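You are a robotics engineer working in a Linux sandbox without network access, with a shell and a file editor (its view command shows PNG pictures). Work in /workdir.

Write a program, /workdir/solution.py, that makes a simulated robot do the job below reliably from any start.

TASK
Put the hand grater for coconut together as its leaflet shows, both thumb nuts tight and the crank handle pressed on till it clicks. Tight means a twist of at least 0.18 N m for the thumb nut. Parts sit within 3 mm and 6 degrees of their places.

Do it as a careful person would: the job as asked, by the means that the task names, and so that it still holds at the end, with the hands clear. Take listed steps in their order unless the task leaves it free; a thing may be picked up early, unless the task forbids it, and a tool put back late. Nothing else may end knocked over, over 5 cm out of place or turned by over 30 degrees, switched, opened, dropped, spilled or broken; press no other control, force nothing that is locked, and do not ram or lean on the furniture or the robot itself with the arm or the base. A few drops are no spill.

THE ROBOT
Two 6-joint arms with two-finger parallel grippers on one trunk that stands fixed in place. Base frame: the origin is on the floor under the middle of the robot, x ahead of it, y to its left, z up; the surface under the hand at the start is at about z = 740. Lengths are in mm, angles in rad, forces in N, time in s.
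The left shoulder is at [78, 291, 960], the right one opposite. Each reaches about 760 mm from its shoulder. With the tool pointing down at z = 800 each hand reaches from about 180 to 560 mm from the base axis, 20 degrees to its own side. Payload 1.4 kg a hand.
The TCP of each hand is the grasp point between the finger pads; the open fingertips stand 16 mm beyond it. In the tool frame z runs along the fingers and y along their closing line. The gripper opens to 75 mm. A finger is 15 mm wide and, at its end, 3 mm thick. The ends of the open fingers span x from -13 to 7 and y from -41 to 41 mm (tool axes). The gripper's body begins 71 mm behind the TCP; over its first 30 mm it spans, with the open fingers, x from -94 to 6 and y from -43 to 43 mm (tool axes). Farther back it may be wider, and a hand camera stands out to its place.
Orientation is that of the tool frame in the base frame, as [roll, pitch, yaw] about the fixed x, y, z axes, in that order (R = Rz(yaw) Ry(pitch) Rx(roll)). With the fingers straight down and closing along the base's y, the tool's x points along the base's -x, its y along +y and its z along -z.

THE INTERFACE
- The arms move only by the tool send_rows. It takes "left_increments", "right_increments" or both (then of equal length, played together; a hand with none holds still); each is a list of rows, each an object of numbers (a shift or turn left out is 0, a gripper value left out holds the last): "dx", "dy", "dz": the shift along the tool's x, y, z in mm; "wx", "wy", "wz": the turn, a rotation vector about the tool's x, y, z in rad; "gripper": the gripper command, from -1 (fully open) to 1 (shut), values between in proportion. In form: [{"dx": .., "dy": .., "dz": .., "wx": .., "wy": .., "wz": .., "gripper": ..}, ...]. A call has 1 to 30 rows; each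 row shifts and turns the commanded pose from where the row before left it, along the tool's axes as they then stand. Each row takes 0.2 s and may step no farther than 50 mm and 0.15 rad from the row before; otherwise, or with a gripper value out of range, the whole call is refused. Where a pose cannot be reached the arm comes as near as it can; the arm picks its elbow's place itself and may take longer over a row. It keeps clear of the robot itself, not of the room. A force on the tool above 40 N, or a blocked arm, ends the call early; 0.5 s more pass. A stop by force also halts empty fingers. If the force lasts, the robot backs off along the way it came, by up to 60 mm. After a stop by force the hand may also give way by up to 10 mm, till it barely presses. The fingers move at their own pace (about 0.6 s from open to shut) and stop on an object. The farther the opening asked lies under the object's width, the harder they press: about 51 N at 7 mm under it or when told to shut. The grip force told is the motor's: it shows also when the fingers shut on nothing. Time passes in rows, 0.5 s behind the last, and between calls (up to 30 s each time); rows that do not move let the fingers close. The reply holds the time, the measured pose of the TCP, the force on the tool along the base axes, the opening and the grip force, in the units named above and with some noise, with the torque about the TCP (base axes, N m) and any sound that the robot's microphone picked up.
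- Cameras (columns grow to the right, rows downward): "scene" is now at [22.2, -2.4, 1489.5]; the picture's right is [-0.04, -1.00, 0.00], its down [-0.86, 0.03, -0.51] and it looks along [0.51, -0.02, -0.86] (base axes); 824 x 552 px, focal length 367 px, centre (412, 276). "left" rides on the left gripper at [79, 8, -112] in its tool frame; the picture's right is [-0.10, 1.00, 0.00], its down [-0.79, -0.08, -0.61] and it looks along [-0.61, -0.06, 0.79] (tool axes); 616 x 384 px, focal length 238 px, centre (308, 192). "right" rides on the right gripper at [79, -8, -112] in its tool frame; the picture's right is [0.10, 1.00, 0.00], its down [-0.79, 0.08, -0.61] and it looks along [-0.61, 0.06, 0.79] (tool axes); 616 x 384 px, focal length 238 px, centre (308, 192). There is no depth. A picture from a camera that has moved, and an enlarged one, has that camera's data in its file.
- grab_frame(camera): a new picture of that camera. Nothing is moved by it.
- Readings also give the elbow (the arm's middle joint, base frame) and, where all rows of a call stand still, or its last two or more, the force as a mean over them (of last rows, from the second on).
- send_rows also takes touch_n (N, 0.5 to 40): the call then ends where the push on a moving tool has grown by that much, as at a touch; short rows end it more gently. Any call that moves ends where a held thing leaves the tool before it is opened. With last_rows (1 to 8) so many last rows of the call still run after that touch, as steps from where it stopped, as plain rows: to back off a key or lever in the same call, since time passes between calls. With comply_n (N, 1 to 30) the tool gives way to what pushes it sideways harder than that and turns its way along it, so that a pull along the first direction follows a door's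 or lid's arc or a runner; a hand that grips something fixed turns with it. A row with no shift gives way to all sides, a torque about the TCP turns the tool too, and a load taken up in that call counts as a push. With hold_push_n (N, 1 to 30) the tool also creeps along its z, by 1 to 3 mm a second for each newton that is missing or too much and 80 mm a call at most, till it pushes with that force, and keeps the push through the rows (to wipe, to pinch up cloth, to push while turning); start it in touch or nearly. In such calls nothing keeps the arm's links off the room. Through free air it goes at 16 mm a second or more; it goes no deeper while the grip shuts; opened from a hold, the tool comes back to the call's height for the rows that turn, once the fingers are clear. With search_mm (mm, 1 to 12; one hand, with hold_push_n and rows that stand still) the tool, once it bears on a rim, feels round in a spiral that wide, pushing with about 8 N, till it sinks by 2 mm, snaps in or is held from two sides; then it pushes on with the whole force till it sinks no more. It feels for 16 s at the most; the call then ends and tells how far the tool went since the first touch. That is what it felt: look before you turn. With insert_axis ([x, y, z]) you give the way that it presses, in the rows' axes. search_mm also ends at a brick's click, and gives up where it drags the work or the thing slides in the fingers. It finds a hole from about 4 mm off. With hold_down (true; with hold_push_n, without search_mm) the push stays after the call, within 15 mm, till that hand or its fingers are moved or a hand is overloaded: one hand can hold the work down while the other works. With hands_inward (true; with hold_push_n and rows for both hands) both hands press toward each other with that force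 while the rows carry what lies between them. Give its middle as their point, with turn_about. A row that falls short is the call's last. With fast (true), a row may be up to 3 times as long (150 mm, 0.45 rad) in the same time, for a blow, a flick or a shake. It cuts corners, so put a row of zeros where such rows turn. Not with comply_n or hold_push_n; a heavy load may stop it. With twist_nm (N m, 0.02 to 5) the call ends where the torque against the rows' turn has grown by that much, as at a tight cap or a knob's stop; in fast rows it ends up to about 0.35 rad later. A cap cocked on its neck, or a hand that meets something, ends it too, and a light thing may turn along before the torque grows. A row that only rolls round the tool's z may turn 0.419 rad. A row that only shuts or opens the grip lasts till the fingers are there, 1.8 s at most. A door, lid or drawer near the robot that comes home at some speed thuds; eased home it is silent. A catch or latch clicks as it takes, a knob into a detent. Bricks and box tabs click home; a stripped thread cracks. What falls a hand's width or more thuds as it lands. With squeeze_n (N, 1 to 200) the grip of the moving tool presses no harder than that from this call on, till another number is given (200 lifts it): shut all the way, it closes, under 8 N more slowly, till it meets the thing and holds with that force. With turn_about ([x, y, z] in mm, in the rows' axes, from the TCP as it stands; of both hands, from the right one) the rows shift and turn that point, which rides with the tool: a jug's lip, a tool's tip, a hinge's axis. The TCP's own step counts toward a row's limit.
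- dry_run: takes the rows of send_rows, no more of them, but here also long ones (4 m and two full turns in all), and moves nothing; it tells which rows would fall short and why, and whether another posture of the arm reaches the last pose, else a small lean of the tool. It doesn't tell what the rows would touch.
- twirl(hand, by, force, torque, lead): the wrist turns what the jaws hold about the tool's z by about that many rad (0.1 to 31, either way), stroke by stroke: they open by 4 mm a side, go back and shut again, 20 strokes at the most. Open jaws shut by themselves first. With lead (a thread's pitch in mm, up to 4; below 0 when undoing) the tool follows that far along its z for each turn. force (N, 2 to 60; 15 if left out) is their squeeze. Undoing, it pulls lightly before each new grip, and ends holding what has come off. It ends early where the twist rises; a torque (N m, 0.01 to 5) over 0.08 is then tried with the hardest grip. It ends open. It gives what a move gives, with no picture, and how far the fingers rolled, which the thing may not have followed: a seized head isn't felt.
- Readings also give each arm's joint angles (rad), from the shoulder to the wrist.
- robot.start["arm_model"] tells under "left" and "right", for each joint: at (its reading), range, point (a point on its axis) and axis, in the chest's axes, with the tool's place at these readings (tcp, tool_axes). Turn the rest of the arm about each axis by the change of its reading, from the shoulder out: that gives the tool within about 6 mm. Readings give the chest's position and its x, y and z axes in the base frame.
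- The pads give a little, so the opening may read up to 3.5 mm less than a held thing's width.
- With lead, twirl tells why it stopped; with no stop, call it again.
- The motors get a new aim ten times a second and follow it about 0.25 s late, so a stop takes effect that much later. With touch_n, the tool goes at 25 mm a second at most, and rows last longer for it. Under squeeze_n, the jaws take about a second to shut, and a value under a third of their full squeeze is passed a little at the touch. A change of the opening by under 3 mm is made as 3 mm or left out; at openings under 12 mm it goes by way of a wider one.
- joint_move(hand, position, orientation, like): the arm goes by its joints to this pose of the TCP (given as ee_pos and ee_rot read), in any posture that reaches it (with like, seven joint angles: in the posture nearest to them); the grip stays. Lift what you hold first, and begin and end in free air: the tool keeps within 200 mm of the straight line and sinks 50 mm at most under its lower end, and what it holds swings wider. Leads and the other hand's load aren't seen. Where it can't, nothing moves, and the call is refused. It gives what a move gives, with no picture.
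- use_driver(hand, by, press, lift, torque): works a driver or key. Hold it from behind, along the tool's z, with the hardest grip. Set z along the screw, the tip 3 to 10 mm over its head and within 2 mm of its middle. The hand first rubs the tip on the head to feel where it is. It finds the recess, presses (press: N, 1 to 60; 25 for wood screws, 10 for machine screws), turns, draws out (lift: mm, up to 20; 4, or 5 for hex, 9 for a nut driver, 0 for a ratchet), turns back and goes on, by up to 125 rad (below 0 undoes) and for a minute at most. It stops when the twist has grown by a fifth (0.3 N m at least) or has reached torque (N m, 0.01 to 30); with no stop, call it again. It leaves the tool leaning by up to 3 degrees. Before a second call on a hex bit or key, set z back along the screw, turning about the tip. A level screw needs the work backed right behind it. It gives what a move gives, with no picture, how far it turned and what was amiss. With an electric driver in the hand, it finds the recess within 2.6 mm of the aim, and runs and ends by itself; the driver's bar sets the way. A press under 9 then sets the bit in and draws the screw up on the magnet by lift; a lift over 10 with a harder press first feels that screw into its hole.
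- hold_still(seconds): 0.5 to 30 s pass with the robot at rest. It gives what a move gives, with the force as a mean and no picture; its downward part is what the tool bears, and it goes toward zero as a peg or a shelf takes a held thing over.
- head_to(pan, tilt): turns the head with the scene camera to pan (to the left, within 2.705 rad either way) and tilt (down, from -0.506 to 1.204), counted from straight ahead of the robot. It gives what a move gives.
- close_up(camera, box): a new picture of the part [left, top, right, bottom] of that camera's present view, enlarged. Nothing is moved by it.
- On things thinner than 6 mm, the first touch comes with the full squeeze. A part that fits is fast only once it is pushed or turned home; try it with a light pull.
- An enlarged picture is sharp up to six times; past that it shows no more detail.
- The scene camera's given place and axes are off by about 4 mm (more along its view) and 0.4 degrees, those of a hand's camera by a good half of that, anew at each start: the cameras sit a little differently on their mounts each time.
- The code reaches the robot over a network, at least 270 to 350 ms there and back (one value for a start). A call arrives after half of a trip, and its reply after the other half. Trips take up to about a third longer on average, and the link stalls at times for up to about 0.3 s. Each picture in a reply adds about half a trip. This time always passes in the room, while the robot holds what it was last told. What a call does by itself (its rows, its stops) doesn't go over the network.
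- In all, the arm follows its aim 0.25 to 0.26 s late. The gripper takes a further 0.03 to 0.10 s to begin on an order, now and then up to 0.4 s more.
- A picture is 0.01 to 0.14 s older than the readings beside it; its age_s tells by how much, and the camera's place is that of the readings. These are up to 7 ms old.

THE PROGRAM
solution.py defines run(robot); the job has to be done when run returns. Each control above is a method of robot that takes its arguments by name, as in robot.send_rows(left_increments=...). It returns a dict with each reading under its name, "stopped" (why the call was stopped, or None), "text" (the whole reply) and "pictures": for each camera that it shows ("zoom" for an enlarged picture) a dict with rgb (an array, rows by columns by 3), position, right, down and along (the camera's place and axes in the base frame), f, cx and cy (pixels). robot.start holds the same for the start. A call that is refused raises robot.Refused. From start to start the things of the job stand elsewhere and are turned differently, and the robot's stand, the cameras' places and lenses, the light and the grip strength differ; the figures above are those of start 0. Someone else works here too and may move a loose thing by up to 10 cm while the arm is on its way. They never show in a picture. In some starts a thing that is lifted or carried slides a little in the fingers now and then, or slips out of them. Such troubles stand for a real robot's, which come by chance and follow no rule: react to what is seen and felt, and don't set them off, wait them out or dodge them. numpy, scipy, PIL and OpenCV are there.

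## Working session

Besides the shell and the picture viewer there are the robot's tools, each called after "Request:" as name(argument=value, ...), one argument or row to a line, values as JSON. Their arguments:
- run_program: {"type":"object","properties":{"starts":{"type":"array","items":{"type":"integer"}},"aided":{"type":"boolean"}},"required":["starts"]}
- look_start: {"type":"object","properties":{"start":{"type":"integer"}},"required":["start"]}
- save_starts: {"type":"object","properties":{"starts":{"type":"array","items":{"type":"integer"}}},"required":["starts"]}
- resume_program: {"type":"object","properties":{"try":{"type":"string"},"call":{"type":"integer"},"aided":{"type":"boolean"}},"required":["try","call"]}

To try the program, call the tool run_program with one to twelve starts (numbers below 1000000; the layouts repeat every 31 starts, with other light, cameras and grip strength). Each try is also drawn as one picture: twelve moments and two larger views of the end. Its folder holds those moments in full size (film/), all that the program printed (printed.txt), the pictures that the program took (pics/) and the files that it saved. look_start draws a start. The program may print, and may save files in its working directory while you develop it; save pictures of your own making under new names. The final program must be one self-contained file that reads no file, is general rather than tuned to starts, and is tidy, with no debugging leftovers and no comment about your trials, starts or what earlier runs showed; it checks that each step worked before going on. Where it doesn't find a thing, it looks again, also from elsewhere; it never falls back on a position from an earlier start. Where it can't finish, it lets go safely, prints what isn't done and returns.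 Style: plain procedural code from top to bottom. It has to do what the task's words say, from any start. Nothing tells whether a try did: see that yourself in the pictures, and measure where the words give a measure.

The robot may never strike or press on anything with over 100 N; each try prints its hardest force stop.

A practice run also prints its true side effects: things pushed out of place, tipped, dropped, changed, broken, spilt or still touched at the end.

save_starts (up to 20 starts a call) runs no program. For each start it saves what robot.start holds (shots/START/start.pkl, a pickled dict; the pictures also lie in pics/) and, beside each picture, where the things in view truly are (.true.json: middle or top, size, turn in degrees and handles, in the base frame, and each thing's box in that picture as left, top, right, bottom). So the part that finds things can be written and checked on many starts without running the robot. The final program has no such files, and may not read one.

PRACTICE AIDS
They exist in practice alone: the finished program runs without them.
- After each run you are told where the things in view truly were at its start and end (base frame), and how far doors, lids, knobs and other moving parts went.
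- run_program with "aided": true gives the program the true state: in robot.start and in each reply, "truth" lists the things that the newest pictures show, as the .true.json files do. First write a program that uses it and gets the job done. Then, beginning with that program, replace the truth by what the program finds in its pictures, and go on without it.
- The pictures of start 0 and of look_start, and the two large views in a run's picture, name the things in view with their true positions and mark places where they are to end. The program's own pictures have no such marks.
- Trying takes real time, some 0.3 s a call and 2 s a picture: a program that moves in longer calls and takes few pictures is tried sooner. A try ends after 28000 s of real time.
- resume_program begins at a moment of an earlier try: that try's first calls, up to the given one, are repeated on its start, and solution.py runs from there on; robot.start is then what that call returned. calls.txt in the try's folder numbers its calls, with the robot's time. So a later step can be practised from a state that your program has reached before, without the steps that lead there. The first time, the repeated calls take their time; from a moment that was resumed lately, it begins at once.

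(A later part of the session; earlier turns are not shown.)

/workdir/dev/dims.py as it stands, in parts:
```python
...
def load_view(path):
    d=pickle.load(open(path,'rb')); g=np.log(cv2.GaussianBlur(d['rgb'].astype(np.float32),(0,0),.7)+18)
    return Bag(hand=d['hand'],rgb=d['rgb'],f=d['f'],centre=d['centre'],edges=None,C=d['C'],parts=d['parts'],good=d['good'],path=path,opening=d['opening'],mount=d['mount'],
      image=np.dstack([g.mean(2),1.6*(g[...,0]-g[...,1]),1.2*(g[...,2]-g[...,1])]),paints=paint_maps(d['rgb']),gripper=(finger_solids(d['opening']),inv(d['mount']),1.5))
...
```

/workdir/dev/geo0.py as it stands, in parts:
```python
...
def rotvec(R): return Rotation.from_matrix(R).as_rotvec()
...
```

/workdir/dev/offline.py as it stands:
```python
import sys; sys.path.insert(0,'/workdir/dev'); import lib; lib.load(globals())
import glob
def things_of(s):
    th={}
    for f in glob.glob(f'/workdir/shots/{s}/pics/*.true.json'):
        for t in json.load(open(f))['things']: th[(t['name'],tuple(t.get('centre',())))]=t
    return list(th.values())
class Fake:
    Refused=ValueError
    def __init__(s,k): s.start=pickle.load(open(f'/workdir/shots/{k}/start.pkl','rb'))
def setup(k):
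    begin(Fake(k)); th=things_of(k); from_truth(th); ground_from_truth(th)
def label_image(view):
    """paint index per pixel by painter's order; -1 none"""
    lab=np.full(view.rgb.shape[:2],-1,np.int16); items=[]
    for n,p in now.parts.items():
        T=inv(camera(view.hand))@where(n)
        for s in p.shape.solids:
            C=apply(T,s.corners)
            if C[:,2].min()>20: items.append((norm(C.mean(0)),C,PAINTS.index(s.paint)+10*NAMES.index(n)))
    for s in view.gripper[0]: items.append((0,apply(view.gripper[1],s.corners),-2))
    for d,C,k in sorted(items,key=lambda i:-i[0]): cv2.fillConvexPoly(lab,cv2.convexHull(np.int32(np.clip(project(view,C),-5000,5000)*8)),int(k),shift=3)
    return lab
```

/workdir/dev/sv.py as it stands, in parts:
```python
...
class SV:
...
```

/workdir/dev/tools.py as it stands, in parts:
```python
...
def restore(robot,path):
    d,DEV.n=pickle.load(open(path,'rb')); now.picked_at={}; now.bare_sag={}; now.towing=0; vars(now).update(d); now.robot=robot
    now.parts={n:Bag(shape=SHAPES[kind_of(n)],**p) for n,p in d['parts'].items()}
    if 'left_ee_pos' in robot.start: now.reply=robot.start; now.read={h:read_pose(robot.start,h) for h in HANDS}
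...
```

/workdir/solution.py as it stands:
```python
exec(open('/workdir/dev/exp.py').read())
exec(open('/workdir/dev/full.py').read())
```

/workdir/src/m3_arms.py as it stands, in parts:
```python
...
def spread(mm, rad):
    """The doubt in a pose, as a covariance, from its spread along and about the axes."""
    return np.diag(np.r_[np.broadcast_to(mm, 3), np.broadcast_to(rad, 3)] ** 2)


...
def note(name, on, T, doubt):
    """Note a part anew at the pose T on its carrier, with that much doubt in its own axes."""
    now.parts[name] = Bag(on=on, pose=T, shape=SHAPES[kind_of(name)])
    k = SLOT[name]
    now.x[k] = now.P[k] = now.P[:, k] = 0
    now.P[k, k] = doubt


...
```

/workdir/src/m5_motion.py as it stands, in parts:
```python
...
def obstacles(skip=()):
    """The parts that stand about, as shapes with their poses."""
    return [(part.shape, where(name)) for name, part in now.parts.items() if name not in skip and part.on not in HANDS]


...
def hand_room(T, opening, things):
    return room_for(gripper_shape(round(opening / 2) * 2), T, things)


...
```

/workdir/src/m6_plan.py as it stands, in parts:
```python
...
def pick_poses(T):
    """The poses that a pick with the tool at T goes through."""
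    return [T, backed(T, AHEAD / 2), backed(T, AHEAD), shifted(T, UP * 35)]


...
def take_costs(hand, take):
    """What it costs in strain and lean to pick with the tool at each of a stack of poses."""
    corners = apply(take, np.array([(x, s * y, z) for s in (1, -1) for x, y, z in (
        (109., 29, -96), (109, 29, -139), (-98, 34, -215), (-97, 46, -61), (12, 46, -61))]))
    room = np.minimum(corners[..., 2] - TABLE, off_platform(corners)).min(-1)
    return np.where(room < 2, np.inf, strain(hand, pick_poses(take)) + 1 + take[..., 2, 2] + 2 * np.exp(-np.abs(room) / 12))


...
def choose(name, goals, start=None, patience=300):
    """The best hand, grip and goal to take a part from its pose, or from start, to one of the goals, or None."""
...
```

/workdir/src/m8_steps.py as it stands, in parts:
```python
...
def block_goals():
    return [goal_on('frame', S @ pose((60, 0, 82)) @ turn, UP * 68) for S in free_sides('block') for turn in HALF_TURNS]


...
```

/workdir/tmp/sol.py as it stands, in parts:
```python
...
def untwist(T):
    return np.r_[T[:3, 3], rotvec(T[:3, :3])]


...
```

```bash
cd /workdir; cat tmp/p1.py; cat dev/d.sh; cat dev/build.py; cat dev/ed.py
```

```text
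import sys
exec(open('/workdir/dev/sv.py').read())
def say(*a): pass
LOG=[]
def move(name,plan): note(name,'table',plan.goal.T,spread(.1,.001)); LOG.append(f'({name[:3]} {plan.hand[0]}{plan.cost:.0f})')
def tow(hand,grip,shift,force):
    a=farthest_stud(0); now.parts['frame'].pose=shifted(now.parts['frame'].pose,shift); LOG.append(f'TOW {hand[0]}{np.arccos(-grip.T[2,2])/DEG:.0f} {shift[0]:.0f},{shift[1]:.0f} {a:.0f}>{farthest_stud(0):.0f}')
def pick(hand,name,grip): pass
def virtual(name,goals):
    try: p=fetch(name,goals)
    except Trouble as e: LOG.append(name[:2]+' FAIL '+str(e)); return
    note(name,'frame',inv(where('frame'))@p.goal.T,spread(.1,.001)); LOG.append(f'{name[:2]} {p.hand[0]}{p.cost:.1f}'+(f'/{np.arccos(-p.grip.T[2,2])/DEG:.0f}' if name[:2] in('nu','ho') else '')); return p
def seat(name,goals,*a): virtual(name,goals)
for k in map(int,sys.argv[1].split(',')):
    t0=time.time(); LOG.clear()
    if len(sys.argv)>2:
        pass
        r=SV(k); restore(r,f'tmp/ck{1000+k}.pkl'); views=pickle.load(open(f'tmp/views{k}.pkl','rb'))
        for v in views: v.joints=joints(inv(ARM_BASE[v.hand])@v.read)
        now.failed=[]
        if missing(): continue
        map_table(views)
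    else: setup(k)
    try:
        (nudge_plan([where('frame') @ pose((0, 0, 18))]) or draw_near()); virtual('pan',pan_goals); p=nudge_plan([where('pan'), where('frame') @ pan_home()]); LOG.append('nudge '+(f'{p.hand[0]}{p.cost:.1f}' if p else 'FAIL')); note('pan','frame',pan_home(),spread(.1,.001))
        for n,step in STEPS[2:]:
            if 'nut' in n:
                if virtual(n,nut_goals):
                    p=stroke_plan(where('frame')@pose((*relative(n)[:2,3],NUT_TIGHT)),obstacles([n])); LOG.append(f'[{p.hand[0]}{np.arccos(-p.grip.T[2,2])/DEG:.0f}/{p.first-p.last}]' if p else '[FAIL]')
            elif n=='crank':
                if pusher_in_way(crank_side()): move_aside('pusher', crank_zone(crank_side()))
                virtual(n,crank_goals)
            else: step(n)
    except Trouble as e: LOG.append('FAIL '+str(e))
    print(f'{k:2d}',*LOG,'%.0fs'%(time.time()-t0),flush=True)
#!/bin/bash
# usage: d.sh RUN [from-call] [max lines] [keep-pattern] : compact debug log (default: only say() lines and failed looks)
r=${1%%.*}; s=${1#*.}; [ "$s" = "$1" ] && s="*"; f=$(ls -d runs/$(printf %03d $r)_start$s | head -1)/dbg.txt
sed -E "s/ (left|right) joints allow.*//; s/send_rows \{'(left|right)_increments': ([0-9]+)/rows \1 \2/; s/ +/ /g; s/\[ /[/g; s/ \]/]/g" $f | awk -F'[][|]' -v n=${2:-0} '($2=="" || $2+0>=n || $0 !~ /^\[/)' | grep -E "${4:-.}" | { if [ -z "$4" ]; then grep -vE "\] (rows .*g [0-9.-]+ ?$|hold_still \{[^}]*\} ?$|look .*ok=True)"; else cat; fi; } | cut -c1-220 | head -${3:-50}
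"""python dev/build.py dev  -> solution.py execs the sources with logging;  python dev/build.py -> tidy single file"""
import sys,glob,re,ast
if sys.argv[1:]==['dev']:
    open('/workdir/solution.py','w').write("exec(open('/workdir/dev/exp.py').read())\nexec(open('/workdir/dev/full.py').read())\n"); sys.exit()
src='\n\n\n'.join(open(f).read().strip('\n') for f in sorted(glob.glob('/workdir/src/m*.py')))+'\n'
lines=src.split('\n'); drop=set()
def is_say(n): return isinstance(n,ast.Expr) and isinstance(n.value,ast.Call) and getattr(n.value.func,'id','')=='say'
for n in ast.walk(ast.parse(src)):
    if is_say(n) or isinstance(n,ast.If) and not n.orelse and all(map(is_say,n.body)): drop|=set(range(n.lineno-1,n.end_lineno))
out='\n'.join(l for i,l in enumerate(lines) if i not in drop); ast.parse(out); assert 'say(' not in out
open(sys.argv[1] if sys.argv[1:] else '/workdir/solution.py','w').write(out); print(len(out.split('\n')),'lines')
def sub(f,a,b,n=1):
    f=f if '/' in f else [x for x in __import__('glob').glob('/workdir/src/*.py') if x.split('/')[-1].startswith(f+'_')][0]
    s=open(f).read(); assert s.count(a)>=1,(f,a); assert n==0 or s.count(a)==1,('many',f,a); open(f,'w').write(s.replace(a,b))
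def between(f,a,b,new):
    f=f if '/' in f else [x for x in __import__('glob').glob('/workdir/src/*.py') if x.split('/')[-1].startswith(f+'_')][0]
    s=open(f).read(); i=s.index(a); j=s.index(b,i) if b else len(s); open(f,'w').write(s[:i]+new+s[j:])
```

```bash
cd /workdir; cat src/m6a_find.py
```

```text
# ---------------------------------------------------------------- finding parts in a picture

def outline(core, radius, step, turns, merit, rest=(0, 0, 0)):
    """How a part that lies in one way is searched for: a disc that shows its paint, the steps, and the merit of a find."""
    return Bag(core=np.array(core, float), radius=radius, step=step, turns=turns, merit=merit, rest=np.array(rest) * DEG)


# For each kind, first the way in which it is laid out, then the ways in which it may lie after a slip.
OUTLINES = dict(
    frame=[outline((0, 0, 18), 60, 10., range(0, 180, 6), .6)],
    hopper=[outline((0, 0, 3), 54, 6., range(0, 180, 6), .54)],
    pan=[outline((0, 0, 20), 36, 6., range(0, 180, 6), .61)],
    roller=[outline((0, 0, 0), 14, 4., range(0, 360, 6), .5)],
    crank=[outline((12, 0, 0), 6, 2.5, range(0, 360, 8), .62, (turn, 0, 0)) for turn in (88, -88)],
    block=[outline((0, 0, 18), 9, 2.5, range(0, 180, 10), .54), outline((0, 0, 14), 7, 2.5, range(0, 360, 10), .54, (90, 0, 0)),
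           outline((0, 0, 9), 7, 2.5, range(0, 360, 10), .54, (0, 90, 0)), outline((0, 0, 12), 8, 2.5, range(0, 180, 10), .54, (180, 0, 0))],
    nut=[outline((0, 0, 18), 6, 2.5, range(0, 360, step), .58, (0, turn, 0)) for turn, step in ((0, 360), (69, 15), (90, 15), (180, 360))],
    pusher=[outline((0, 0, 50), 20, 3.5, range(0, 180, 12), .59)]
    + [outline((0, 0, 26), 18, 3.5, range(0, 360, 10), .59, rest) for rest in ((83.6, 0, 0), (0, 81.8, 0))])
WOOD = PAINTS.index('wood')


def ring(radius, count=8):
    t = np.arange(count) * 2 * np.pi / count
    return np.c_[np.cos(t), np.sin(t), np.zeros(count)] * radius


def resting(kind, sort):
    """The pose of a part that lies on the table in that way, with its core over the origin."""
    T = pose(w=sort.rest)
    return shifted(T, apply(T, sort.core) * (-1, -1, 0) + UP * (TABLE - apply(T, SHAPES[kind].corners)[:, 2].min()))


def masked(view, covers):
    """The pixels that these solids hide."""
    mask = np.zeros(view.rgb.shape[:2], np.uint8)
    for solids, T, _ in covers:
        for C in (apply(T, s.corners) for s in solids):
            if C[:, 2].min() > 1:
                cv2.fillConvexPoly(mask, cv2.convexHull(np.int32(project(view, C).clip(-9999, 9999))), 1)
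    return mask > 0


def in_sight(view, unhidden, C):
    """Which of the points C (camera axes) show in a view, and their pixels."""
    u = project(view, C)
    return (C[..., 2] > 20) & (u > 0).all(-1) & (u < np.array(unhidden.shape[::-1]) - 1).all(-1) & pixels(unhidden[None], 0, u), u


def gripper_pixels(view):
    mask = masked(view, [view.gripper])
    mask[int(.7 * len(mask)):, int(.3 * mask.shape[1]):int(.74 * mask.shape[1])] = True
    return mask


def unhidden(view):
    """The pixels that show neither the gripper nor a known part."""
    return ~morph(masked(view, covers_in(view)) | gripper_pixels(view), cv2.MORPH_DILATE, 3)


def sightings(view, kind, sort):
    """Poses on the table at which a wide view may show a part of that kind, with their scores, best first."""
    body, T = SHAPES[kind], resting(kind, sort)
    back, free, paint = inv(camera(view.hand)), unhidden(view), PAINTS.index(body.solids[0].paint)
    core, reach = apply(T, sort.core), norm(apply(T, body.corners)[:, :2], axis=1).max()
    places = np.stack(np.meshgrid(np.arange(60, 820, sort.step), np.arange(-820, 820, sort.step), [0]), -1).reshape(-1, 3)
    C = apply(back, places + core)
    places = places[in_sight(view, free, C)[0] & (norm(C, axis=1) < 620)]
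    promise = np.ones(len(places))
    for points, layer, least in ((core + ring(sort.radius), paint, .7), (UP * TABLE + ring(reach + 12, 16), WOOD, .3)):
        shows, u = in_sight(view, free, apply(back, places[:, None] + points))
        share = np.sum(shows & pixels(view.paints, layer, u), 1) / np.maximum(shows.sum(1), .6 * len(points))
        places, promise = places[share >= least], (promise * share)[share >= least]
    busy = np.min([cv2.GaussianBlur(edges * free, (0, 0), 9) for edges in edge_maps(view)], 0)
    promise *= pixels(busy[None], 0, project(view, apply(back, places + core))) if paint == WOOD else 1
    scale = min(1, 620 / (sort.step * view.f))
    small, found = shrunk(view, scale), []
    for _ in range(12 if paint == WOOD else 5):
        if not promise.any():
            break
        patch = norm(places - places[promise.argmax()], axis=1) < 40 + reach / 4
        P, promise = places[patch & (promise > 0)], promise * ~patch
        for angle in sort.turns:
            S = pose(w=UP * angle * DEG) @ T
            points = edge_points(small, body, back @ shifted(S, P.mean(0)), [], 2.)
            few = slice(None, None, 1 + len(points.u) // 70)
            if len(points.u) < 10:
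                continue
            C = apply(back @ S, points.P[few]) + (P @ back[:3, :3].T)[:, None]
            shows, u = in_sight(view, free, C)
            n, side = points.n[few], np.round(np.arctan2(points.n[few, 1], points.n[few, 0]) * 8 / np.pi).astype(int) % 8
            inside, outside = [pixels(view.paints, points.paint[few], u + k * n / scale) for k in (-2, 2.5)]
            score = pixels(edge_maps(small), side, project(small, C)) * (.4 + .6 * inside)
            score *= 1 - .6 * (outside & points.rim[few] & (points.paint[few] != WOOD))
            score = np.sum(score * shows, 1) / np.maximum(shows.sum(1), .8 * len(n))
            found += [Bag(T=shifted(S, P[k]), score=score[k], sort=sort) for k in np.argsort(-score)[:2]]
    best = []
    for one in sorted(found, key=lambda one: -one.score):
        if len(best) < 6 and all(gap(one.T, b.T) @ np.array([1, 50]) > 25 for b in best):
            best.append(one)
    return best


def share_in_sight(view, name):
    """How much of a part's edges would show in a view if its own solids alone hid them."""
    body, T = now.parts[name].shape, inv(camera(view.hand)) @ where(name)
    C = apply(T, body.dots)
    shows, u = in_sight(view, np.ones(view.rgb.shape[:2], bool), C)
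    for solids, S, _ in covers_in(view, name):
        shows &= ~hidden(solids, apply(inv(S), C), inv(S)[:3, 3], 0)
    return shows.mean()


def merit_of(name, fit):
    """How surely a fit shows that part: by its edges, its paint within them, and other paint around them."""
    if not fit or not fit.good:
        return 0
    body, view, points = now.parts[name].shape, fit.view, fit.points
    paint = body.solids[0].paint
    paints = {s.paint for s in body.solids} | ({'steel'} if paint == 'black' else set())
    within = masked(view, [(body.solids, fit.T, 0)])
    inner = morph(within, cv2.MORPH_ERODE, 3) & ~masked(view, [view.gripper])
    filled = view.paints[[PAINTS.index(p) for p in paints]].any(0)[inner].sum() / max(inner.sum(), 1)
    beside = (points.u + (3 + view.f / 200) * points.n)[points.rim]
    beside = beside[~pixels((within | masked(view, covers_in(view, name)))[None], 0, beside)]
    alike = pixels(view.paints, PAINTS.index(paint), beside) & ~pixels(view.paints, WOOD, beside)
    return fit.quality * filled * (1 - alike.sum() / max(len(beside), 1) * (.15 if paint in ('steel', 'red') else .8))


def try_sighting(view, name, T, sort):
    """Note a part as it was sighted, along that line of sight, and measure it in an enlarged view."""
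    note(name, 'table', T, flat_spread(T, 60, 1.5 / len(sort.turns) if len(sort.turns) > 1 else .01))
    sight = unit(apply(inv(T), camera(view.hand)[:3, 3]) - sort.core)
    A = (np.eye(3) - np.outer(sight, sight)) @ np.c_[np.eye(3), np.cross(sort.core, np.eye(3))] / (.5 * sort.step)
    absorb(slope(lambda: inv(camera(view.hand)) @ where(name), [view.hand, name]), A.T @ A, np.zeros(6))
    fit = measure(view, name)
    return merit_of(name, fit) * (share_in_sight(view, name) > .8)


def spot(wide, name, sorts):
    """Look for a part that is not noted yet: try its best sightings, the best also turned, and keep what fits best."""
    before, best = (now.x, now.P), None
    seen = [sightings(wide, kind_of(name), sort)[:4 if len(sorts) == 1 else 2] for sort in sorts]
    least = max([.33] + [.8 * one.score for one in sum(seen, [])])
    for one in [one for one in sum(seen, []) if one.score > least] + [None]:
        if one is None:
            if not best or len(best.sort.turns) == 1:
                break
            core = apply(best.part.pose, best.sort.core)
            one = Bag(T=shifted(pose(w=UP * best.sort.turns.stop / 2 * DEG) @ shifted(best.part.pose, -core), core), sort=best.sort)
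        now.x, now.P = before[0].copy(), before[1].copy()
        merit = try_sighting(photo(wide.hand, apply(one.T, SHAPES[kind_of(name)].corners)), name, one.T, one.sort)
        part = now.parts.pop(name)
        say('sighting', name, round(merit, 2), level(one.T), one.sort.rest / DEG)
        if merit > (best.merit if best else one.sort.merit):
            best = Bag(merit=merit, state=(now.x, now.P), part=part, sort=one.sort)
    now.x, now.P = best.state if best else before
    if best:
        now.parts[name] = best.part
        now.unsure[name] = camera(wide.hand)[:3, 3]
    return bool(best)


def confirm(wide, name):
    """Look at a newly found part from a second place; it is forgotten if it is not there."""
    eye = camera(wide.hand)[:3, 3]
    if norm(eye - now.unsure[name]) > 60 and norm(eye - where(name)[:3, 3]) < 560 and share_in_sight(wide, name) > .85:
        view = photo(wide.hand, apply(where(name), now.parts[name].shape.corners))
        fit = measure(view, name, leeway(name))
        merit = merit_of(name, fit)
        say('confirm', name, round(merit, 2))
        del now.unsure[name]
        if merit < OUTLINES[kind_of(name)][0].merit - .1:
            del now.parts[name]


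def missing():
    return sorted((name for name in NAMES if name not in now.parts), key=lambda name: list(OUTLINES).index(kind_of(name)))


def search(hand, tipped=False):
    """From where the hand is: tie its camera to the known parts, confirm the new ones and look for the missing ones."""
    look(hand)
    wide = now.view
    if not now.parts or any(fit and fit.good for name, fit in now.fits.items() if now.parts[name].on != hand):
        for name in list(now.unsure):
            confirm(wide, name)
        in_vain = set()
        for name in missing():
            sorts = OUTLINES[kind_of(name)]
            if kind_of(name) not in in_vain and not spot(wide, name, sorts if tipped else sorts[:1]):
                in_vain.add(kind_of(name))
    return wide


def hull(points):
    """The cells within the hull of points that are given in cells, column first."""
    return cv2.fillConvexPoly(np.zeros(CELLS, np.uint8), cv2.convexHull(np.int32(np.round(points))), 1) > 0


def morph(cells, how, size):
    return cv2.morphologyEx(np.uint8(cells), how, np.ones((size, size))) > 0


def map_table(views):
    """From the views of the survey: which cells are bare table, and how high other things may stand on the rest."""
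    shown, bare = np.zeros(CELLS), np.zeros(CELLS)
    for view in views:
        steady = now.x[SLOT[view.hand]]
        back = inv(ARM_BASE[view.hand] @ twist(steady[12:18]) @ chain(view.joints + steady[:6]) @ mount(view.hand))
        parts = masked(view, [(part.shape.solids, back @ where(name), 0) for name, part in now.parts.items()])
        covered = morph(parts | gripper_pixels(view), cv2.MORPH_DILATE, 7)
        plain = view.paints[WOOD] & (norm(np.gradient(view.image[..., 0]), axis=0) < .065)
        C = apply(back, CELL_MIDDLES)
        shows, u = in_sight(view, ~covered, C)
        shows &= norm(C, axis=-1) < 750
        shown += shows
        bare += shows & pixels(morph(plain | covered, cv2.MORPH_ERODE, 5)[None], 0, u)
    under = np.any([footprint(part.shape, where(name), 1) for name, part in now.parts.items()], 0)
    clear = under | (bare >= np.maximum(1, .35 * shown))
    corners = cv2.boxPoints(cv2.minAreaRect(np.argwhere(morph(clear, cv2.MORPH_OPEN, 6) | under)[:, ::-1].astype(np.int32)))
    across = unit(min(corners[1] - corners[0], corners[2] - corners[1], key=norm))
    across *= np.sign(across @ (corners.mean(0) + CORNER[::-1] / CELL))
    top = morph(hull(np.r_[corners, corners + 30 * across]), cv2.MORPH_ERODE, 3)
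    clutter = morph(morph(top & ~clear, cv2.MORPH_CLOSE, 3) & ~under, cv2.MORPH_OPEN, 3)
    now.ground = TABLE + clutter * np.clip(1.5 * CELL * cv2.distanceTransform(np.uint8(clutter), cv2.DIST_L2, 5), 80, 200)
    between = hull(np.argwhere(under)[:, ::-1])
    beside = morph(between, cv2.MORPH_DILATE, 13) & morph(bare >= np.maximum(2, .7 * shown), cv2.MORPH_CLOSE, 3)
    now.table = (between | beside) & ~clutter


# ---------------------------------------------------------------- surveying the table

def viewpoint(hand, inward, out, roll):
    """A pose high over the table: turned inward and rolled by these angles, and near (0) or far (1)."""
    side = 1 if hand == 'right' else -1
    return ARM_BASE[hand] @ chain([side * inward * DEG, .1 + .28 * out, 1.55 - .28 * out, 1.44, 0, side * roll * DEG])


def viewpoints():
    return [(hand, viewpoint(hand, inward, out, roll)) for hand in HANDS
            for inward in (-25, 0, 25, 50) for out in (0, 1) for roll in (-95, 0, 95)]


def look_from(hand, T):
    park(other(hand))
    travel(hand, T, None if held_by(hand) else 0)


def seen_well(hand, T, P):
    """How well the hand's camera would see points with the tool at T, from 0 to 1."""
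    lens, C = now.lens[hand], apply(inv(T @ mount(hand)), P)
    u = np.abs(project(lens, C) - lens.centre * (1, .72)) / lens.centre
    behind_hand = (project(lens, C)[..., 1] > lens.centre[1] * (.72 + 1.6 * u[..., 0])) & (u[..., 0] < .5)
    return ((C[..., 2] > 20) & (u < (.88, .6)).all(-1) & ~behind_hand) * np.clip((600 - norm(C, axis=-1)) / 200, 0, 1)


def survey(first=(), near=None):
    """Look from the given places, then from those that show most of what is still wanted, till all parts are sure."""
    places, views, first, seen, hand = viewpoints(), [], list(first), np.zeros(CELLS), None
    while first or missing() or now.unsure:
        if len(views) > 24:
            raise Trouble(f"the {' and '.join(missing() + list(now.unsure))} cannot be found")
        if first:
            hand, T = first.pop(0)
        else:
            known = np.array([where(name)[:3, 3] for name in now.parts] if near is None else [near]).reshape(-1, 3)
            off = norm(CELL_MIDDLES[:, :, None, :2] - known[:, :2], axis=-1).min(-1, initial=600)
            wanted = (np.exp(-(off / 150) ** 2) + .01) * .3 ** seen * bool(missing())

            def gain(place):
                sure = sum(seen_well(*place, where(name)[:3, 3]) for name, eye in now.unsure.items()
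                           if norm((place[1] @ mount(place[0]))[:3, 3] - eye) > 80)
                return (np.sum(wanted * seen_well(*place, CELL_MIDDLES)) / (wanted.sum() + 1e-9) + sure / 3) * (1 if place[0] == hand else .8)

            hand, T = places.pop(int(np.argmax([gain(place) for place in places])))
        look_from(hand, T)
        views.append(search(hand, tipped=near is not None or len(views) > 14))
        seen += seen_well(hand, T, CELL_MIDDLES)
        say('view', hand, 'missing', missing(), 'unsure', list(now.unsure))
    return views
```

```bash
cd /workdir; sed -e "s/note('pan','frame',pan_home(),spread(.1,.001))$/note('pan','frame',pan_home(),spread(.1,.001)); draw_near(); now.towing=9/" tmp/p1.py > tmp/p1c.py; (timeout 560 python tmp/p1.py 0,1,2,3,4,5,6,7,8,9,10,11,12,13,14,15,16,17,18,19 > tmp/base.txt 2>&1 &) ; timeout 560 python tmp/p1c.py 0,1,2,3,4,5,6,7,8,9,10,11,12,13,14,15,16,17,18,19 > tmp/optc.txt 2>&1; cut -c1-260 tmp/base.txt; echo; cut -c1-260 tmp/optc.txt
```

```text
 0 pa l1.5 nudge r1.5 bl r0.9 (blo l1) bl l0.9 ro r1.6 (pus l1) TOW l60 -105,-15 571>469 ho l0.9/30 nu r0.7/15 [r10/140] nu r1.3/30 [r10/140] (cra r3) cr r1.4 pu l1.4 6s
 1 pa l1.3 nudge l0.7 (blo l1) bl l0.6 (blo r2) bl r0.9 ro l2.2 TOW l60 -105,-15 572>474 ho l0.4/20 nu r0.9/15 [l30/150] nu r0.9/15 [r10/130] (cra r2) cr r1.4 pu r1.3 8s
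 2 pa l1.6 nudge l1.3 bl l0.7 (rol l2) TOW r40 -75,0 590>521 bl l3.1 (rol l2) ro l1.0 ho l1.5/30 nu r0.8/15 [r30/150] nu r3.3/45 [l40/65] cr l1.4 pu r1.7 5s
 3 pa r1.3 nudge r0.8 bl r1.3 (blo r2) bl r2.0 ro r1.8 TOW r60 -90,0 590>502 ho l3.6/50 nu r0.8/15 [r10/115] nu r1.3/30 [r50/75] cr r1.1 pu r1.3 3s
 4 pa r1.3 nudge r0.6 (blo r1) bl r0.5 bl r0.7 ro r1.3 TOW r60 -75,0 546>471 ho r0.9/30 nu r0.4/0 [r30/140] nu r0.8/15 [r10/150] cr r1.1 pu r1.0 3s
 5 pa l1.1 nudge l0.8 bl l0.9 (blo l2) bl r0.9 ro r2.7 (nut r1) TOW l60 -105,0 569>475 ho l1.2/20 nu l0.5/0 [l30/150] nu r0.8/15 [r10/120] cr r1.1 pu r1.6 6s
 6 pa l1.2 nudge l0.7 (blo l1) bl l0.8 (blo l2) bl l1.4 ro l2.5 TOW l60 -150,-15 619>491 ho l0.5/10 nu l1.1/15 [l30/150] nu r1.2/30 [l20/110] (pus r1) cr r1.5 pu r1.3 6s
 7 (blo l1) (rol l2) (hop r4) TOW r50 -150,15 678>530 (pan r2) TOW r40 -45,30 530>478 pa r1.2 nudge l0.4 bl l0.3 bl l0.5 ro r2.6 ho r1.8/40 nu l0.7/0 [l30/150] nu l1.8/30 [l10/150] cr r2.5 pu r3.0 9s
 8 pa l1.7 nudge l1.0 bl l1.2 bl r1.5 ro l3.7 (nut r1) TOW l60 -150,0 621>487 ho l1.2/30 nu r0.8/15 [l30/150] nu r1.0/15 [r40/85] (pus r1) cr r1.1 pu r1.3 5s
 9 pa l1.2 nudge r0.5 bl r1.0 bl r0.9 ro r2.1 ho l2.6/40 nu r0.9/15 [l30/140] nu r1.2/30 [r40/75] (cra r3) cr r1.4 pu r1.3 10s
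10 pa l1.2 nudge l0.5 (blo l1) bl l0.3 bl l0.7 ro l2.0 TOW l60 -30,-30 507>473 ho l0.2/10 nu l0.6/0 [l30/150] nu l1.3/30 [l10/150] (pus l1) cr l1.3 pu l0.9 6s
11 pa l1.1 nudge l0.7 bl l0.9 bl r1.6 ro l2.7 (cra r2) TOW l60 -150,-45 622>470 ho l1.0/20 nu r1.0/0 [r10/130] nu r0.8/15 [l30/150] cr r1.4 pu r1.5 4s
12 pa l1.2 nudge l0.6 bl l0.7 bl l2.0 ro l1.4 (nut l1) TOW l60 -105,0 570>466 ho l2.0/40 nu l1.4/30 [l10/125] nu l0.7/15 [l10/150] cr l1.1 pu l1.1 5s
13 pa l1.3 nudge r0.8 bl r0.9 bl l1.1 ro r1.7 TOW l60 -120,0 581>472 ho l1.0/30 nu r1.0/15 [l30/150] nu r0.9/15 [r10/130] cr r1.2 pu r1.4 3s
14 pa l1.1 nudge l0.5 bl l2.0 bl l2.3 ro l0.9 ho l0.5/0 nu l0.5/0 [l30/150] nu l1.2/15 [r70/70] cr l1.6 pu l1.5 2s
15 pa l1.1 nudge l0.8 (blo l1) bl l0.9 (blo l2) bl r1.4 ro l1.7 (nut l1) TOW r30 -180,0 623>471 ho l0.5/10 nu r0.8/15 [r10/125] nu l0.4/0 [l30/150] (cra l4) cr l1.7 pu r1.3 9s
16 pa l1.0 nudge l0.5 bl l2.3 (blo l1) bl l0.5 ro l1.1 TOW r60 -60,0 523>466 ho l0.3/0 nu l0.5/0 [l30/150] nu l1.4/30 [l10/150] cr l1.7 pu l1.0 4s
17 pa l1.9 nudge r0.5 bl r1.2 (blo l3) bl l0.8 ro r2.9 ho l1.5/30 nu r0.8/0 [l30/150] nu r0.8/15 [r40/85] (pus r1) (cra r3) cr r1.4 pu r1.5 5s

 0 pa l1.5 nudge r1.5 (rol r2) (pus l1) TOW r50 -105,-15 571>469 bl l0.5 bl r1.1 ro r1.0 ho l0.9/30 nu r0.7/15 [r10/140] nu r1.3/30 [r10/140] (cra r3) cr r1.4 pu l1.4 7s
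 1 pa l1.3 nudge l0.7 (rol r2) TOW l50 -90,-30 572>479 bl r1.2 bl l1.6 ro r2.0 ho l0.5/20 nu r0.9/15 [l30/150] nu r0.9/15 [r10/125] (cra r2) cr r1.4 pu r1.4 6s
 2 pa l1.6 nudge l1.3 (rol l2) TOW r40 -75,0 590>521 bl l0.3 bl l3.2 (rol l2) ro l1.0 ho l1.5/30 nu r0.8/15 [r30/150] nu r3.3/45 [l40/65] cr l1.4 pu r1.7 5s
 3 pa r1.3 nudge r0.8 (blo r1) (rol r3) TOW r60 -90,0 590>502 bl r0.4 bl r1.0 ro r1.2 ho l3.6/50 nu r0.8/15 [r10/115] nu r1.3/30 [r50/75] cr r1.1 pu r1.3 4s
 4 pa r1.3 nudge r0.6 (rol r2) TOW r50 -75,0 546>471 bl r0.6 bl r0.3 ro r0.8 ho r0.9/30 nu r0.4/0 [r30/140] nu r0.8/15 [r10/150] cr r1.1 pu r1.0 3s
 5 pa l1.1 nudge l0.8 (rol r2) (nut r1) TOW l50 -105,0 569>475 bl l0.4 (blo l2) bl l0.8 ro r1.0 ho l1.2/20 nu l0.5/0 [l30/150] nu r0.8/15 [r10/120] cr r1.1 pu r1.6 8s
 6 pa l1.2 nudge l0.7 (rol r2) TOW l50 -90,0 619>542 (blo l2) bl l0.3 (blo l2) bl l0.7 ro r2.5 ho l0.7/20 nu l1.1/15 [l30/150] nu r1.6/30 [l30/80] (pus r1) cr r1.5 pu r1.7 6s
 7 (blo l1) (rol l2) (hop r4) TOW r50 -150,15 678>530 (pan r2) TOW r40 -45,30 530>478 pa r1.2 nudge l0.4 bl l0.3 bl l0.5 ro r2.6 ho r1.8/40 nu l0.7/0 [l30/150] nu l1.8/30 [l10/150] cr r2.5 pu r3.0 8s
 8 pa l1.7 nudge l1.0 (rol l3) (pus r2) (cra r2) TOW r40 -90,-135 621>492 bl r0.5 bl r0.7 ro r2.9 ho l3.8/50 nu r0.6/0 [r10/130] nu r1.1/15 [r20/70] cr r1.4 pu r1.2 6s
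 9 pa l1.2 nudge r0.5 bl r1.0 bl r0.9 ro r2.1 ho l2.6/40 nu r0.9/15 [l30/140] nu r1.2/30 [r40/75] (cra r3) cr r1.4 pu r1.3 10s
10 pa l1.2 nudge l0.5 (blo l1) bl l0.3 bl l0.7 ro l2.0 ho l0.3/10 nu l0.6/0 [l30/150] nu l1.4/30 [FAIL] (pus l1) cr l1.4 pu l1.0 6s
11 pa l1.1 nudge l0.7 (rol l2) TOW l50 -90,-15 622>537 bl l0.5 bl r1.5 ro l1.5 ho l1.2/20 nu r1.4/30 [l30/150] nu r1.4/30 [r50/75] cr r1.3 pu r1.7 5s
12 pa l1.2 nudge l0.6 (rol l2) TOW l50 -90,0 570>481 bl l0.4 bl l1.2 ro l0.9 ho l2.0/40 nu l1.4/30 [l10/125] nu l1.2/30 [l10/120] cr l1.1 pu l1.2 4s
13 pa l1.3 nudge r0.8 (rol r2) TOW r50 -105,0 581>485 bl r0.9 bl l0.7 ro r1.4 ho l1.1/30 nu r1.1/15 [l30/150] nu r1.0/15 [r40/80] cr r1.2 pu r1.4 3s
14 pa l1.1 nudge l0.5 bl l2.0 bl l2.3 ro l0.9 ho l0.5/0 nu l0.5/0 [l30/150] nu l1.2/15 [r70/70] cr l1.6 pu l1.5 2s
15 pa l1.1 nudge l0.8 (rol r2) TOW l50 -120,0 623>520 bl l0.7 (blo l2) bl l0.6 ro r1.3 ho l0.8/10 nu r1.3/15 [l30/150] nu r1.3/30 [l30/80] cr r1.4 pu l1.8 4s
16 pa l1.0 nudge l0.5 bl l2.3 (blo l1) bl l0.5 ro l1.1 ho l0.7/10 nu l0.5/0 [l30/150] nu l1.5/30 [l30/75] cr l1.8 pu l1.3 4s
17 pa l1.9 nudge r0.5 bl r1.2 (blo l3) bl l0.8 ro r2.9 ho l1.5/30 nu r0.8/0 [l30/150] nu r0.8/15 [r40/85] (pus r1) (cra r3) cr r1.4 pu r1.5 5s
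Traceback (most recent call last):
  File "/workdir/tmp/p1c.py", line 33, in <module>
    else: step(n)
          ~~~~^^^
  File "/workdir/src/m9_run.py", line 111, in <lambda>
    ('roller', lambda name: seat(name, roller_goals)),
                            ~~~~^^^^^^^^^^^^^^^^^^^^
  File "/workdir/tmp/p1c.py", line 13, in seat
    def seat(name,goals,*a): virtual(name,goals)
                             ~~~~~~~^^^^^^^^^^^^
  File "/workdir/tmp/p1c.py", line 10, in virtual
    try: p=fetch(name,goals)
           ~~~~~^^^^^^^^^^^^
  File "/workdir/src/m7_handle.py", line 143, in fetch
    make_way(name, goals)
    ~~~~~~~~^^^^^^^^^^^^^
  File "/workdir/src/m7_handle.py", line 121, in make_way
    helps = choose(name, goals()) or relay(name, goals())
                         ~~~~~^^
  File "/workdir/src/m8_steps.py", line 139, in roller_goals
    cost = min(crank_cost(S), 20)
               ~~~~~~~~~~^^^
  File "/workdir/src/m8_steps.py", line 276, in crank_cost
    return cost + (0 if choose('crank', goals) else 1) + pusher_in_way(S)
                                                         ~~~~~~~~~~~~~^^^
  File "/workdir/src/m8_steps.py", line 256, in pusher_in_way
    return (crank_zone(S) & footprint(SHAPES['pusher'], where('pusher'))).any()
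                                                        ~~~~~^^^^^^^^^^
  File "/workdir/src/m3_arms.py", line 137, in where
    return tool(name) if name in HANDS else where(now.parts[name].on) @ relative(name)
                                                  ~~~~~~~~~^^^^^^
KeyError: 'pusher'
```

```bash
cd /workdir; tail -3 tmp/base.txt | cut -c1-200; dev/d.sh 43.8 0 400 | tail -22; cat dev/ov1.py | head -30
```

```text
17 pa l1.9 nudge r0.5 bl r1.2 (blo l3) bl l0.8 ro r2.9 ho l1.5/30 nu r0.8/0 [l30/150] nu r0.8/15 [r40/85] (pus r1) (cra r3) cr r1.4 pu r1.5 5s
18 pa l1.1 nudge l0.5 bl l0.5 bl l0.5 ro l1.0 TOW l60 -60,0 528>469 ho l0.7/20 nu l0.4/0 [l30/150] nu l0.8/15 [l10/150] cr l1.5 pu l1.2 3s
19 pa l1.3 nudge r0.7 bl r0.8 bl l1.6 ro r2.4 TOW l60 -90,0 559>473 ho l1.8/40 nu r0.8/0 [r10/140] nu r0.9/15 [r10/130] cr r1.1 pu r1.2 2s
[145|252] mouth 52.0
[147|255] line up [0.04 -0.08 49.59] [0.02 -0.01 -0.]
[149|258] advance 41.0 0 [0.13 -0.04 43.32] [0.01 0.18 0.3]
[151|262] advance 16.0 0 [0.22 -0.08 16.06] [-0.21 0.32 0.11]
[153|266] advance 0 1.5 [0.25 -0.07 0.31] [-0.04 0.28 0.34]
[157|271] look right ('block 2', 'frame') ok=False f=332 1.6s corr 0.4mm 0.10deg fra 487/77/96/0.7 hop 130/76/100/0.6 pan 268/63/99/1.2 blo1 209/77/75/0.5 blo2 133/84/13/0.2!
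[157|271] TROUBLE block 2 the right camera does not find the block 2
[160|281] Traceback (most recent call last):
 File "<string>", line 4, in guarded
 File "/workdir/src/m9_run.py", line 125, in run
 persist(step, name)
 ~~~~~~~^^^^^^^^^^^^
 File "<string>", line 3, in persist
 File "/workdir/src/m9_run.py", line 79, in persist
 return step(name)
 File "/workdir/src/m8a_tow.py", line 129, in fit_block
 if not np.isfinite(put_costs(GRIPS['block'], block_goals(), HANDS)).any():
 ~~~~~~~~~^^^^^^^^^^^^^^^^^^^^^^^^^^^^^^^^^^^^^^
 File "/workdir/src/m6_plan.py", line 87, in put_costs
 put = np.array([goal.T for goal in goals])[:, None] @ np.array([grip.T for grip in grips])
 ~~~~~~~~~~~~~~~~~~~~~~~~~~~~~~~~~~~~~~~~~~~~~~^~~~~~~~~~~~~~~~~~~~~~~~~~~~~~~~~~~~~~
ValueError: matmul: Input operand 1 has a mismatch in its core dimension 0, with gufunc signature (n?,k),(k,m?)->(n?,m?) (size 4 is different from 1)
"""python dev/ov1.py RUN n [scale] [names to refit]: overlay of a saved view; refitted parts in magenta"""
exec(open('/workdir/dev/dims.py').read())
r_,_,s_=sys.argv[1].partition("."); run=glob.glob(f"/workdir/runs/{int(r_):03d}_start{s_ or chr(42)}")[0]; ims=[]
for n in sys.argv[2].split(','):
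    v=load_view(f'{run}/ov/{int(n):04d}.pkl'); s=float(sys.argv[3]) if len(sys.argv)>3 else 1.5
    im=cv2.resize(v.rgb,None,fx=s,fy=s,interpolation=cv2.INTER_CUBIC)
    for name,(on,W) in v.parts.items():
        T=inv(v.C)@W; col=(0,255,255); cov=covers(v,name)
        if any(name.startswith(a) for a in sys.argv[4:]):
            f=match(v,SHAPES[kind_of(name)],T,spread(3,.05),cov)
            if f: d=untwist(inv(T)@f.T); print(n,name,d[:3],d[3:]/DEG,f'q {f.quality:.2f} painted {f.painted:.2f}'); T=f.T; col=(255,0,255)
        for x,y in (edge_points(v,SHAPES[kind_of(name)],T,cov,spacing=5/s).u+.5)*s-.5: cv2.circle(im,(int(round(x)),int(round(y))),1 if s>=2 else 0,col,-1)
    ims.append(im)
sheet(ims,'/workdir/tmp/a.png',min(2,len(ims)))
```

```bash
cd /workdir; dev/d.sh 43.3 0 400 | grep -v sighting | tail -42
```

```text
[120|191] pan [1.47 1.73 17.94 -0.03 0. -0.39] friction 1.0979227402823606 tip [-4.22 4.43 20.62]
[122|195] pan [0.82 1.2 17.95 -0.04 0. -0.45] friction 1.4582284026824592 tip [-3.96 4.62 20.61]
[124|199] pan [-3.88 -2.63 17.96 -0.03 0.01 -0.42] friction 0.8582284026824593 tip [-3.84 4.46 20.51]
[126|203] pan [-4.48 -0.98 18.09 -0.01 -0.04 0.14] friction 1.4582284026824592 tip [-2.82 3.57 19.96]
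[128|207] pan [0.03 -1.21 17.93 -0.04 -0. -0.05] friction 1.5161589570056888 tip [-3.24 4.89 20.47]
[130|211] pan [-0.07 1.52 17.94 -0.03 0.01 -0.22] friction 1.136948866271879 tip [-3.03 5.66 20.5]
[132|216] pan [-0.24 1.02 17.93 -0.06 -0. -0.26] friction 1.3940849506107642 tip [-2.98 5.64 20.55]
[134|219] pan [0.49 -0.66 17.94 -0.04 0.01 -0.16] friction 1.2057112811661608 tip [-3.07 4.96 20.51]
[137|224] pan [0.51 -1.2 17.49 -0.17 -0.04 -0.18]
[138|227] CHECKPOINT 138 pan
[138|227] TRUTH frame [599.0, -131.0, 812.0] 79.0 | pan [0.19 -0.98 36.] y0 t0
[138|227] DONE pan
[138|227] PLAN block 1 right 1.17 [-0. -12.27 32. 1.93 1.93 -0.52] [-60. 0. 82. 0. 0. -0.]
[144|236] reach 48 [0.39 -0.99 -0.29] [0.1 0.06 0.18]
[152|252] mouth 52.0
[154|256] line up [-0.52 -0.54 51.61] [0.31 0.11 -0.21]
[156|260] advance 41.0 0 [0.44 -2.89 45.91] [-1.01 -0.17 -0.17]
[159|270] advance 41.0 1 [3.28 -5.63 45.89] [-1.6 -0.71 0.06]
[162|275] line up [0.32 -1.1 53.91] [-0.42 -0.12 -0.11]
[164|279] line up [-0.58 -0.18 48.36] [0.24 0.31 0.09]
[166|283] advance 41.0 0 [-0.6 1.04 40.64] [0.24 -0.07 0.14]
[168|287] advance 16.0 0 [-0.73 1.05 13.86] [0.02 0.06 -0.01]
[170|291] advance 0 1.5 [-0.44 1.31 0.15] [0.41 0.12 0.34]
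[174|296] seated block 1 [-0.22 -0.21 0.01] [-0.17 0.4 -0.18]
[174|296] CHECKPOINT 174 block 1
[174|296] TRUTH frame [599.0, -131.0, 812.0] 79.0 | pan [0.19 -0.98 36.] y0 t0 | block [-60.01 -0.46 104.] y-179 t0
[174|296] DONE block 1
[174|296] MOVE block 2 right 2.46 [0. 16. 33. 2.22 2.22 0.] [500. -320. 0.35]
[180|309] reach 36 [1.63 0.47 -0.36] [-0.14 0.04 -0.16]
[195|332] PLAN block 2 right 1.77 [0. 15.53 31.71 1.82 1.82 -0.66] [60. 0. 82. 0. 0. 0.]
[201|341] reach 40 [-0.28 -0.37 0.62] [0.3 -0.16 0.09]
[206|350] look right ('block 2',) ok=False f=724 1.5s corr 0.9mm 0.12deg blo2 337/52/57/3.2! nut2 70/78/100/1.0
[206|350] TROUBLE block 2 the right camera does not find the block 2
[208|354] rows right 1} pos [500.6 -294.2 810.1] F [0.6 -1. -0.2] M [-0.01 0.03 0.03] w 0.0 g 40.5 STOP stopped in row 1 (right hand): the held thing left the tool; the commanded pose is now the measured one
[208|354] TROUBLE block 2 the right arm stopped: stopped in row 1 (right hand): the held thing left the tool; the commanded pose is now the measured one
[218|360] view right missing [] unsure ['block 2']
[221|371] confirm block 2 0.52
[221|371] view right missing [] unsure []
[221|371] TROUBLE block 2 no grip takes the block 2 to its place
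[221|371] TROUBLE block 2 no grip takes the block 2 to its place
[221|371] TROUBLE block 2 no grip takes the block 2 to its place
[221|371] TROUBLE block 2 no grip takes the block 2 to its place
```

```bash
cd /workdir; ls runs/043_start8/ov | tail -3; ls runs/043_start3/ov | tail -5; ls runs/043_start3/; dev/d.sh 43.3 200 400 . | tail -40 | cut -c1-200; python dev/ov1.py 43.8 157 1.5; cp tmp/a.png tmp/b.png
```

```text
0157.pkl
0160.jpg
0160.pkl
0206.pkl
0213.jpg
0213.pkl
0220.jpg
0220.pkl
calls.txt
ck138.pkl
ck174.pkl
ck74.pkl
dbg.txt
film
film.png
log.pkl
ov
pics
printed.txt
solution.py
[200|341] rows right 9} pos [493.9 -269. 810.] F [-0.3 -0.6 -0.3] M [0. -0.01 -0.01] w 42.0 g 0.0 
[201|341] look right ('block 2',) ok=True f=721 1.1s corr 0.9mm 0.15deg blo2 426/75/93/1.3 nut2 26/81/100/0.4
[201|341] reach 40 [-0.28 -0.37 0.62] [0.3 -0.16 0.09]
[202|345] rows right 12} pos [503.2 -293.6 779.4] F [-1. 0.5 0.6] M [0.02 -0.03 -0.03] w 42.0 g 0.0 
[203|347] rows right 1, 'squeeze_n': 200} pos [503.2 -294. 779.6] F [0.3 -0.8 0.7] M [-0.03 -0.01 0.01] w 22.8 g 52.2 
[204|349] hold_still {'seconds': 0.5} 
[205|350] rows right 3} pos [500.3 -293. 809.5] F [1.8 0.9 -1.4] M [0. -0.02 0.02] w 24.0 g 0.1 
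[206|350] look right ('block 2',) ok=False f=724 1.5s corr 0.9mm 0.12deg blo2 337/52/57/3.2! nut2 70/78/100/1.0
[206|350] TROUBLE block 2 the right camera does not find the block 2
[207|353] hold_still {'seconds': 0.8} 
[208|354] rows right 1} pos [500.6 -294.2 810.1] F [0.6 -1. -0.2] M [-0.01 0.03 0.03] w 0.0 g 40.5 STOP stopped in row 1 (right hand): the held thing left the tool; the commanded pose is now the measu
[208|354] TROUBLE block 2 the right arm stopped: stopped in row 1 (right hand): the held thing left the tool; the commanded pose is now the measured one
[209|355] rows right 1} pos [500.8 -292.6 810.4] F [-2.6 -1.5 0.2] M [0.03 -0.03 0.02] w 0.0 g 40.2 
[210|356] rows right 1} pos [501.8 -292.9 811.1] F [-0.2 0.3 -0.1] M [0.05 0.01 0.] w 14.0 g 0.0 
[211|357] rows right 1} pos [502.2 -293.4 812.] F [1.9 1.4 -0.6] M [-0.01 -0.01 0.02] w 14.0 g 0.1 
[212|360] rows right 8} pos [449.4 -247.8 1002.4] F [0.1 -0.8 -0.2] M [0.01 0.01 0.] w 0.0 g 39.9 
[213|360] look right () ok=True f=238 1.5s corr 1.5mm 0.41deg fra 196/74/99/0.7 pan 40/53/75/0.6! pus 82/75/100/0.5 cra 70/78/87/0.7 blo1 123/70/66/0.6 nut1 29/76/93/0.6 nut2 22/83/100/0.7
[214|360] sighting block 2 0.77 [497.5 -310. 0.35] [0. 0. 0.]
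[215|360] sighting block 2 0.61 [487.71 -286.84 0.35] [90. 0. 0.]
[216|360] sighting block 2 0.56 [504.79 -330.66 -2.79] [90. 0. 0.]
[217|360] sighting block 2 0.77 [497.5 -310. 0.35] [180. 0. 0.]
[218|360] sighting block 2 0 [497.5 -310. 1.92] [180. 0. 0.]
[218|360] view right missing [] unsure ['block 2']
[219|371] rows right 27} pos [386.9 -340. 1028.] F [0.3 -0.7 0.7] M [0.02 -0.01 -0.06] w 0.0 g 39.9 
[220|371] look right () ok=True f=238 1.6s corr 2.0mm 0.44deg fra 355/67/96/0.8 hop 40/74/80/1.0 pan 65/76/92/1.1 rol 33/50/88/0.3! pus 89/76/100/1.4 cra 59/80/98/0.3 blo1 85/73/87/0.5 blo2 71/67/89/0
[221|371] confirm block 2 0.52
[221|371] view right missing [] unsure []
[221|371] TROUBLE block 2 no grip takes the block 2 to its place
[221|371] TROUBLE block 2 no grip takes the block 2 to its place
[221|371] TROUBLE block 2 no grip takes the block 2 to its place
[221|371] TROUBLE block 2 no grip takes the block 2 to its place
[222|408] rows right 21} pos [204. -481.4 1020.8] F [-0.4 1.3 -0.8] M [-0.01 -0.03 0.02] w 0.0 g 40.7 
```

View /workdir/tmp/b.png

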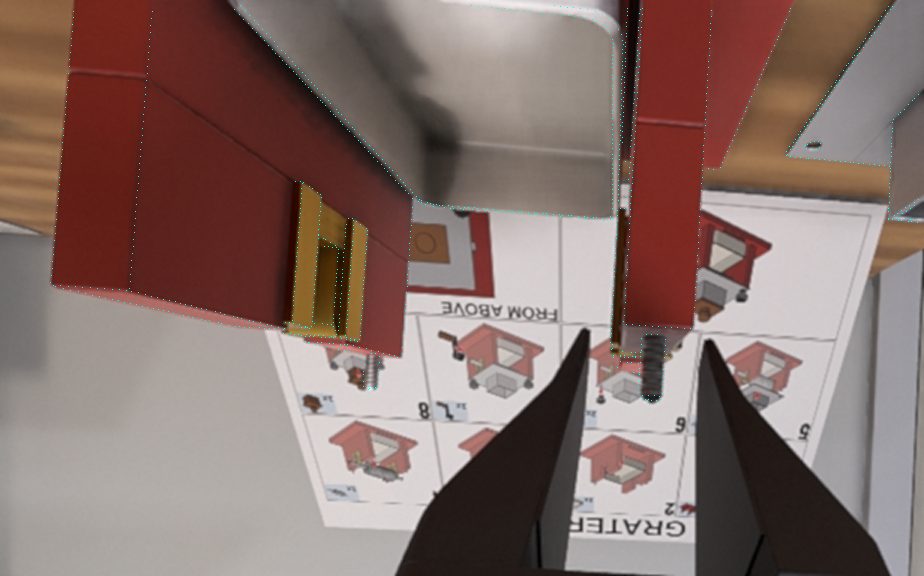

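```bash
cd /workdir; cat dev/sv.py | head -40; cat dev/full.py; cat > tmp/r1.py <<'E'
import sys
exec(open('/workdir/dev/sv.py').read())
def say(*a): print(*a)
r=SV(3); restore(r,'runs/043_start3/ck174.pkl')
v=load_view('runs/043_start3/ov/0220.pkl')
for n,(on,W) in v.parts.items(): print(n,on,np.round(W[:3,3],1),np.round(rotvec(W[:3,:3])/DEG))
W=v.parts['block 2'][1]; note('block 2','table',W,spread(.5,.01))
print(choose('block 2',block_goals()))
things=obstacles(['block 2'])
for g in GRIPS['block']:
    T=W@g.T
    c=[take_costs(h,T[None])[0] for h in HANDS]
    if min(c)<np.inf: print(np.round(untwist(g.T),1),np.round(c,1),[round(hand_room(S,g.opening,things),1) for S in pick_poses(T)[:3]],[round(hand_room(S,g.opening,[]),1) for S in pick_poses(T)[:3]], round(hand_room(T,g.opening,[(SHAPES['block'],W)]),1))
E
python tmp/r1.py 2>&1 | tail -60
```

```text
"""offline survey data: SV(k) -> robot replaying run 031"""
exec(open('/workdir/dev/offline.py').read())
STARTS=[0,2,3,4,5,7,8,10,12,13,16,18]
def dec(p): return {**p,'rgb':cv2.imdecode(p['rgb'],1)[...,::-1].copy()}
class SV:
    Refused=ValueError
    def __init__(s,k):
        s.start,s.data=pickle.load(open(f'/workdir/runs/031_start{k}/survey.pkl','rb')); s.n=0
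        L=pickle.load(open(f'/workdir/runs/031_start{k}/log.pkl','rb'))
        for e,m in zip(s.data,[a['reply'] for a,b in zip(L,L[1:]) if b['name']=='grab_frame']): e['moved']=m
        s.things=list({(t['name'],tuple(t.get('centre',()))):t for th in [s.start['truth']]+[e['reply'].get('truth') or [] for e in s.data] for t in th}.values())
        s.true=truth_poses(s.things)
    def go(s,hand,i):
        s.e=next(e for e in s.data if e['hand']==hand and e['view']==i); r=s.e['moved']
        now.reply,now.read=r,{h:read_pose(r,h) for h in HANDS}; s.mosaic=None
    def grab_frame(s,camera): s.n+=1; return {**s.e['reply'],'pictures':{camera:dec(s.e['wide'])}}
    def close_up(s,camera,box):
        s.n+=1
        if s.mosaic is None: t=[dec(p)['rgb'] for p in s.e['tiles']]; s.mosaic=np.vstack([np.hstack(t[:2]),np.hstack(t[2:])])
        w=s.e['wide']; k=616/(box[2]-box[0]); rgb=cv2.resize(s.mosaic[2*box[1]:2*box[3],2*box[0]:2*box[2]],(616,round((box[3]-box[1])*k)),interpolation=cv2.INTER_CUBIC if k>2 else cv2.INTER_AREA)
        return {**s.e['reply'],'pictures':{'zoom':dict(rgb=rgb,f=w['f']*k,cx=(w['cx']-box[0])*k,cy=(w['cy']-box[1])*k)}}
run0=run; persist0=persist; recover0=recover
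def persist(step,name):
    persist0(step,name); checkpoint(name); tell_truth()
def run(robot):
    DEV.aided=False
    guarded(run0,robot)
Traceback (most recent call last):
  File "/workdir/tmp/r1.py", line 5, in <module>
    v=load_view('runs/043_start3/ov/0220.pkl')
      ^^^^^^^^^
NameError: name 'load_view' is not defined
```

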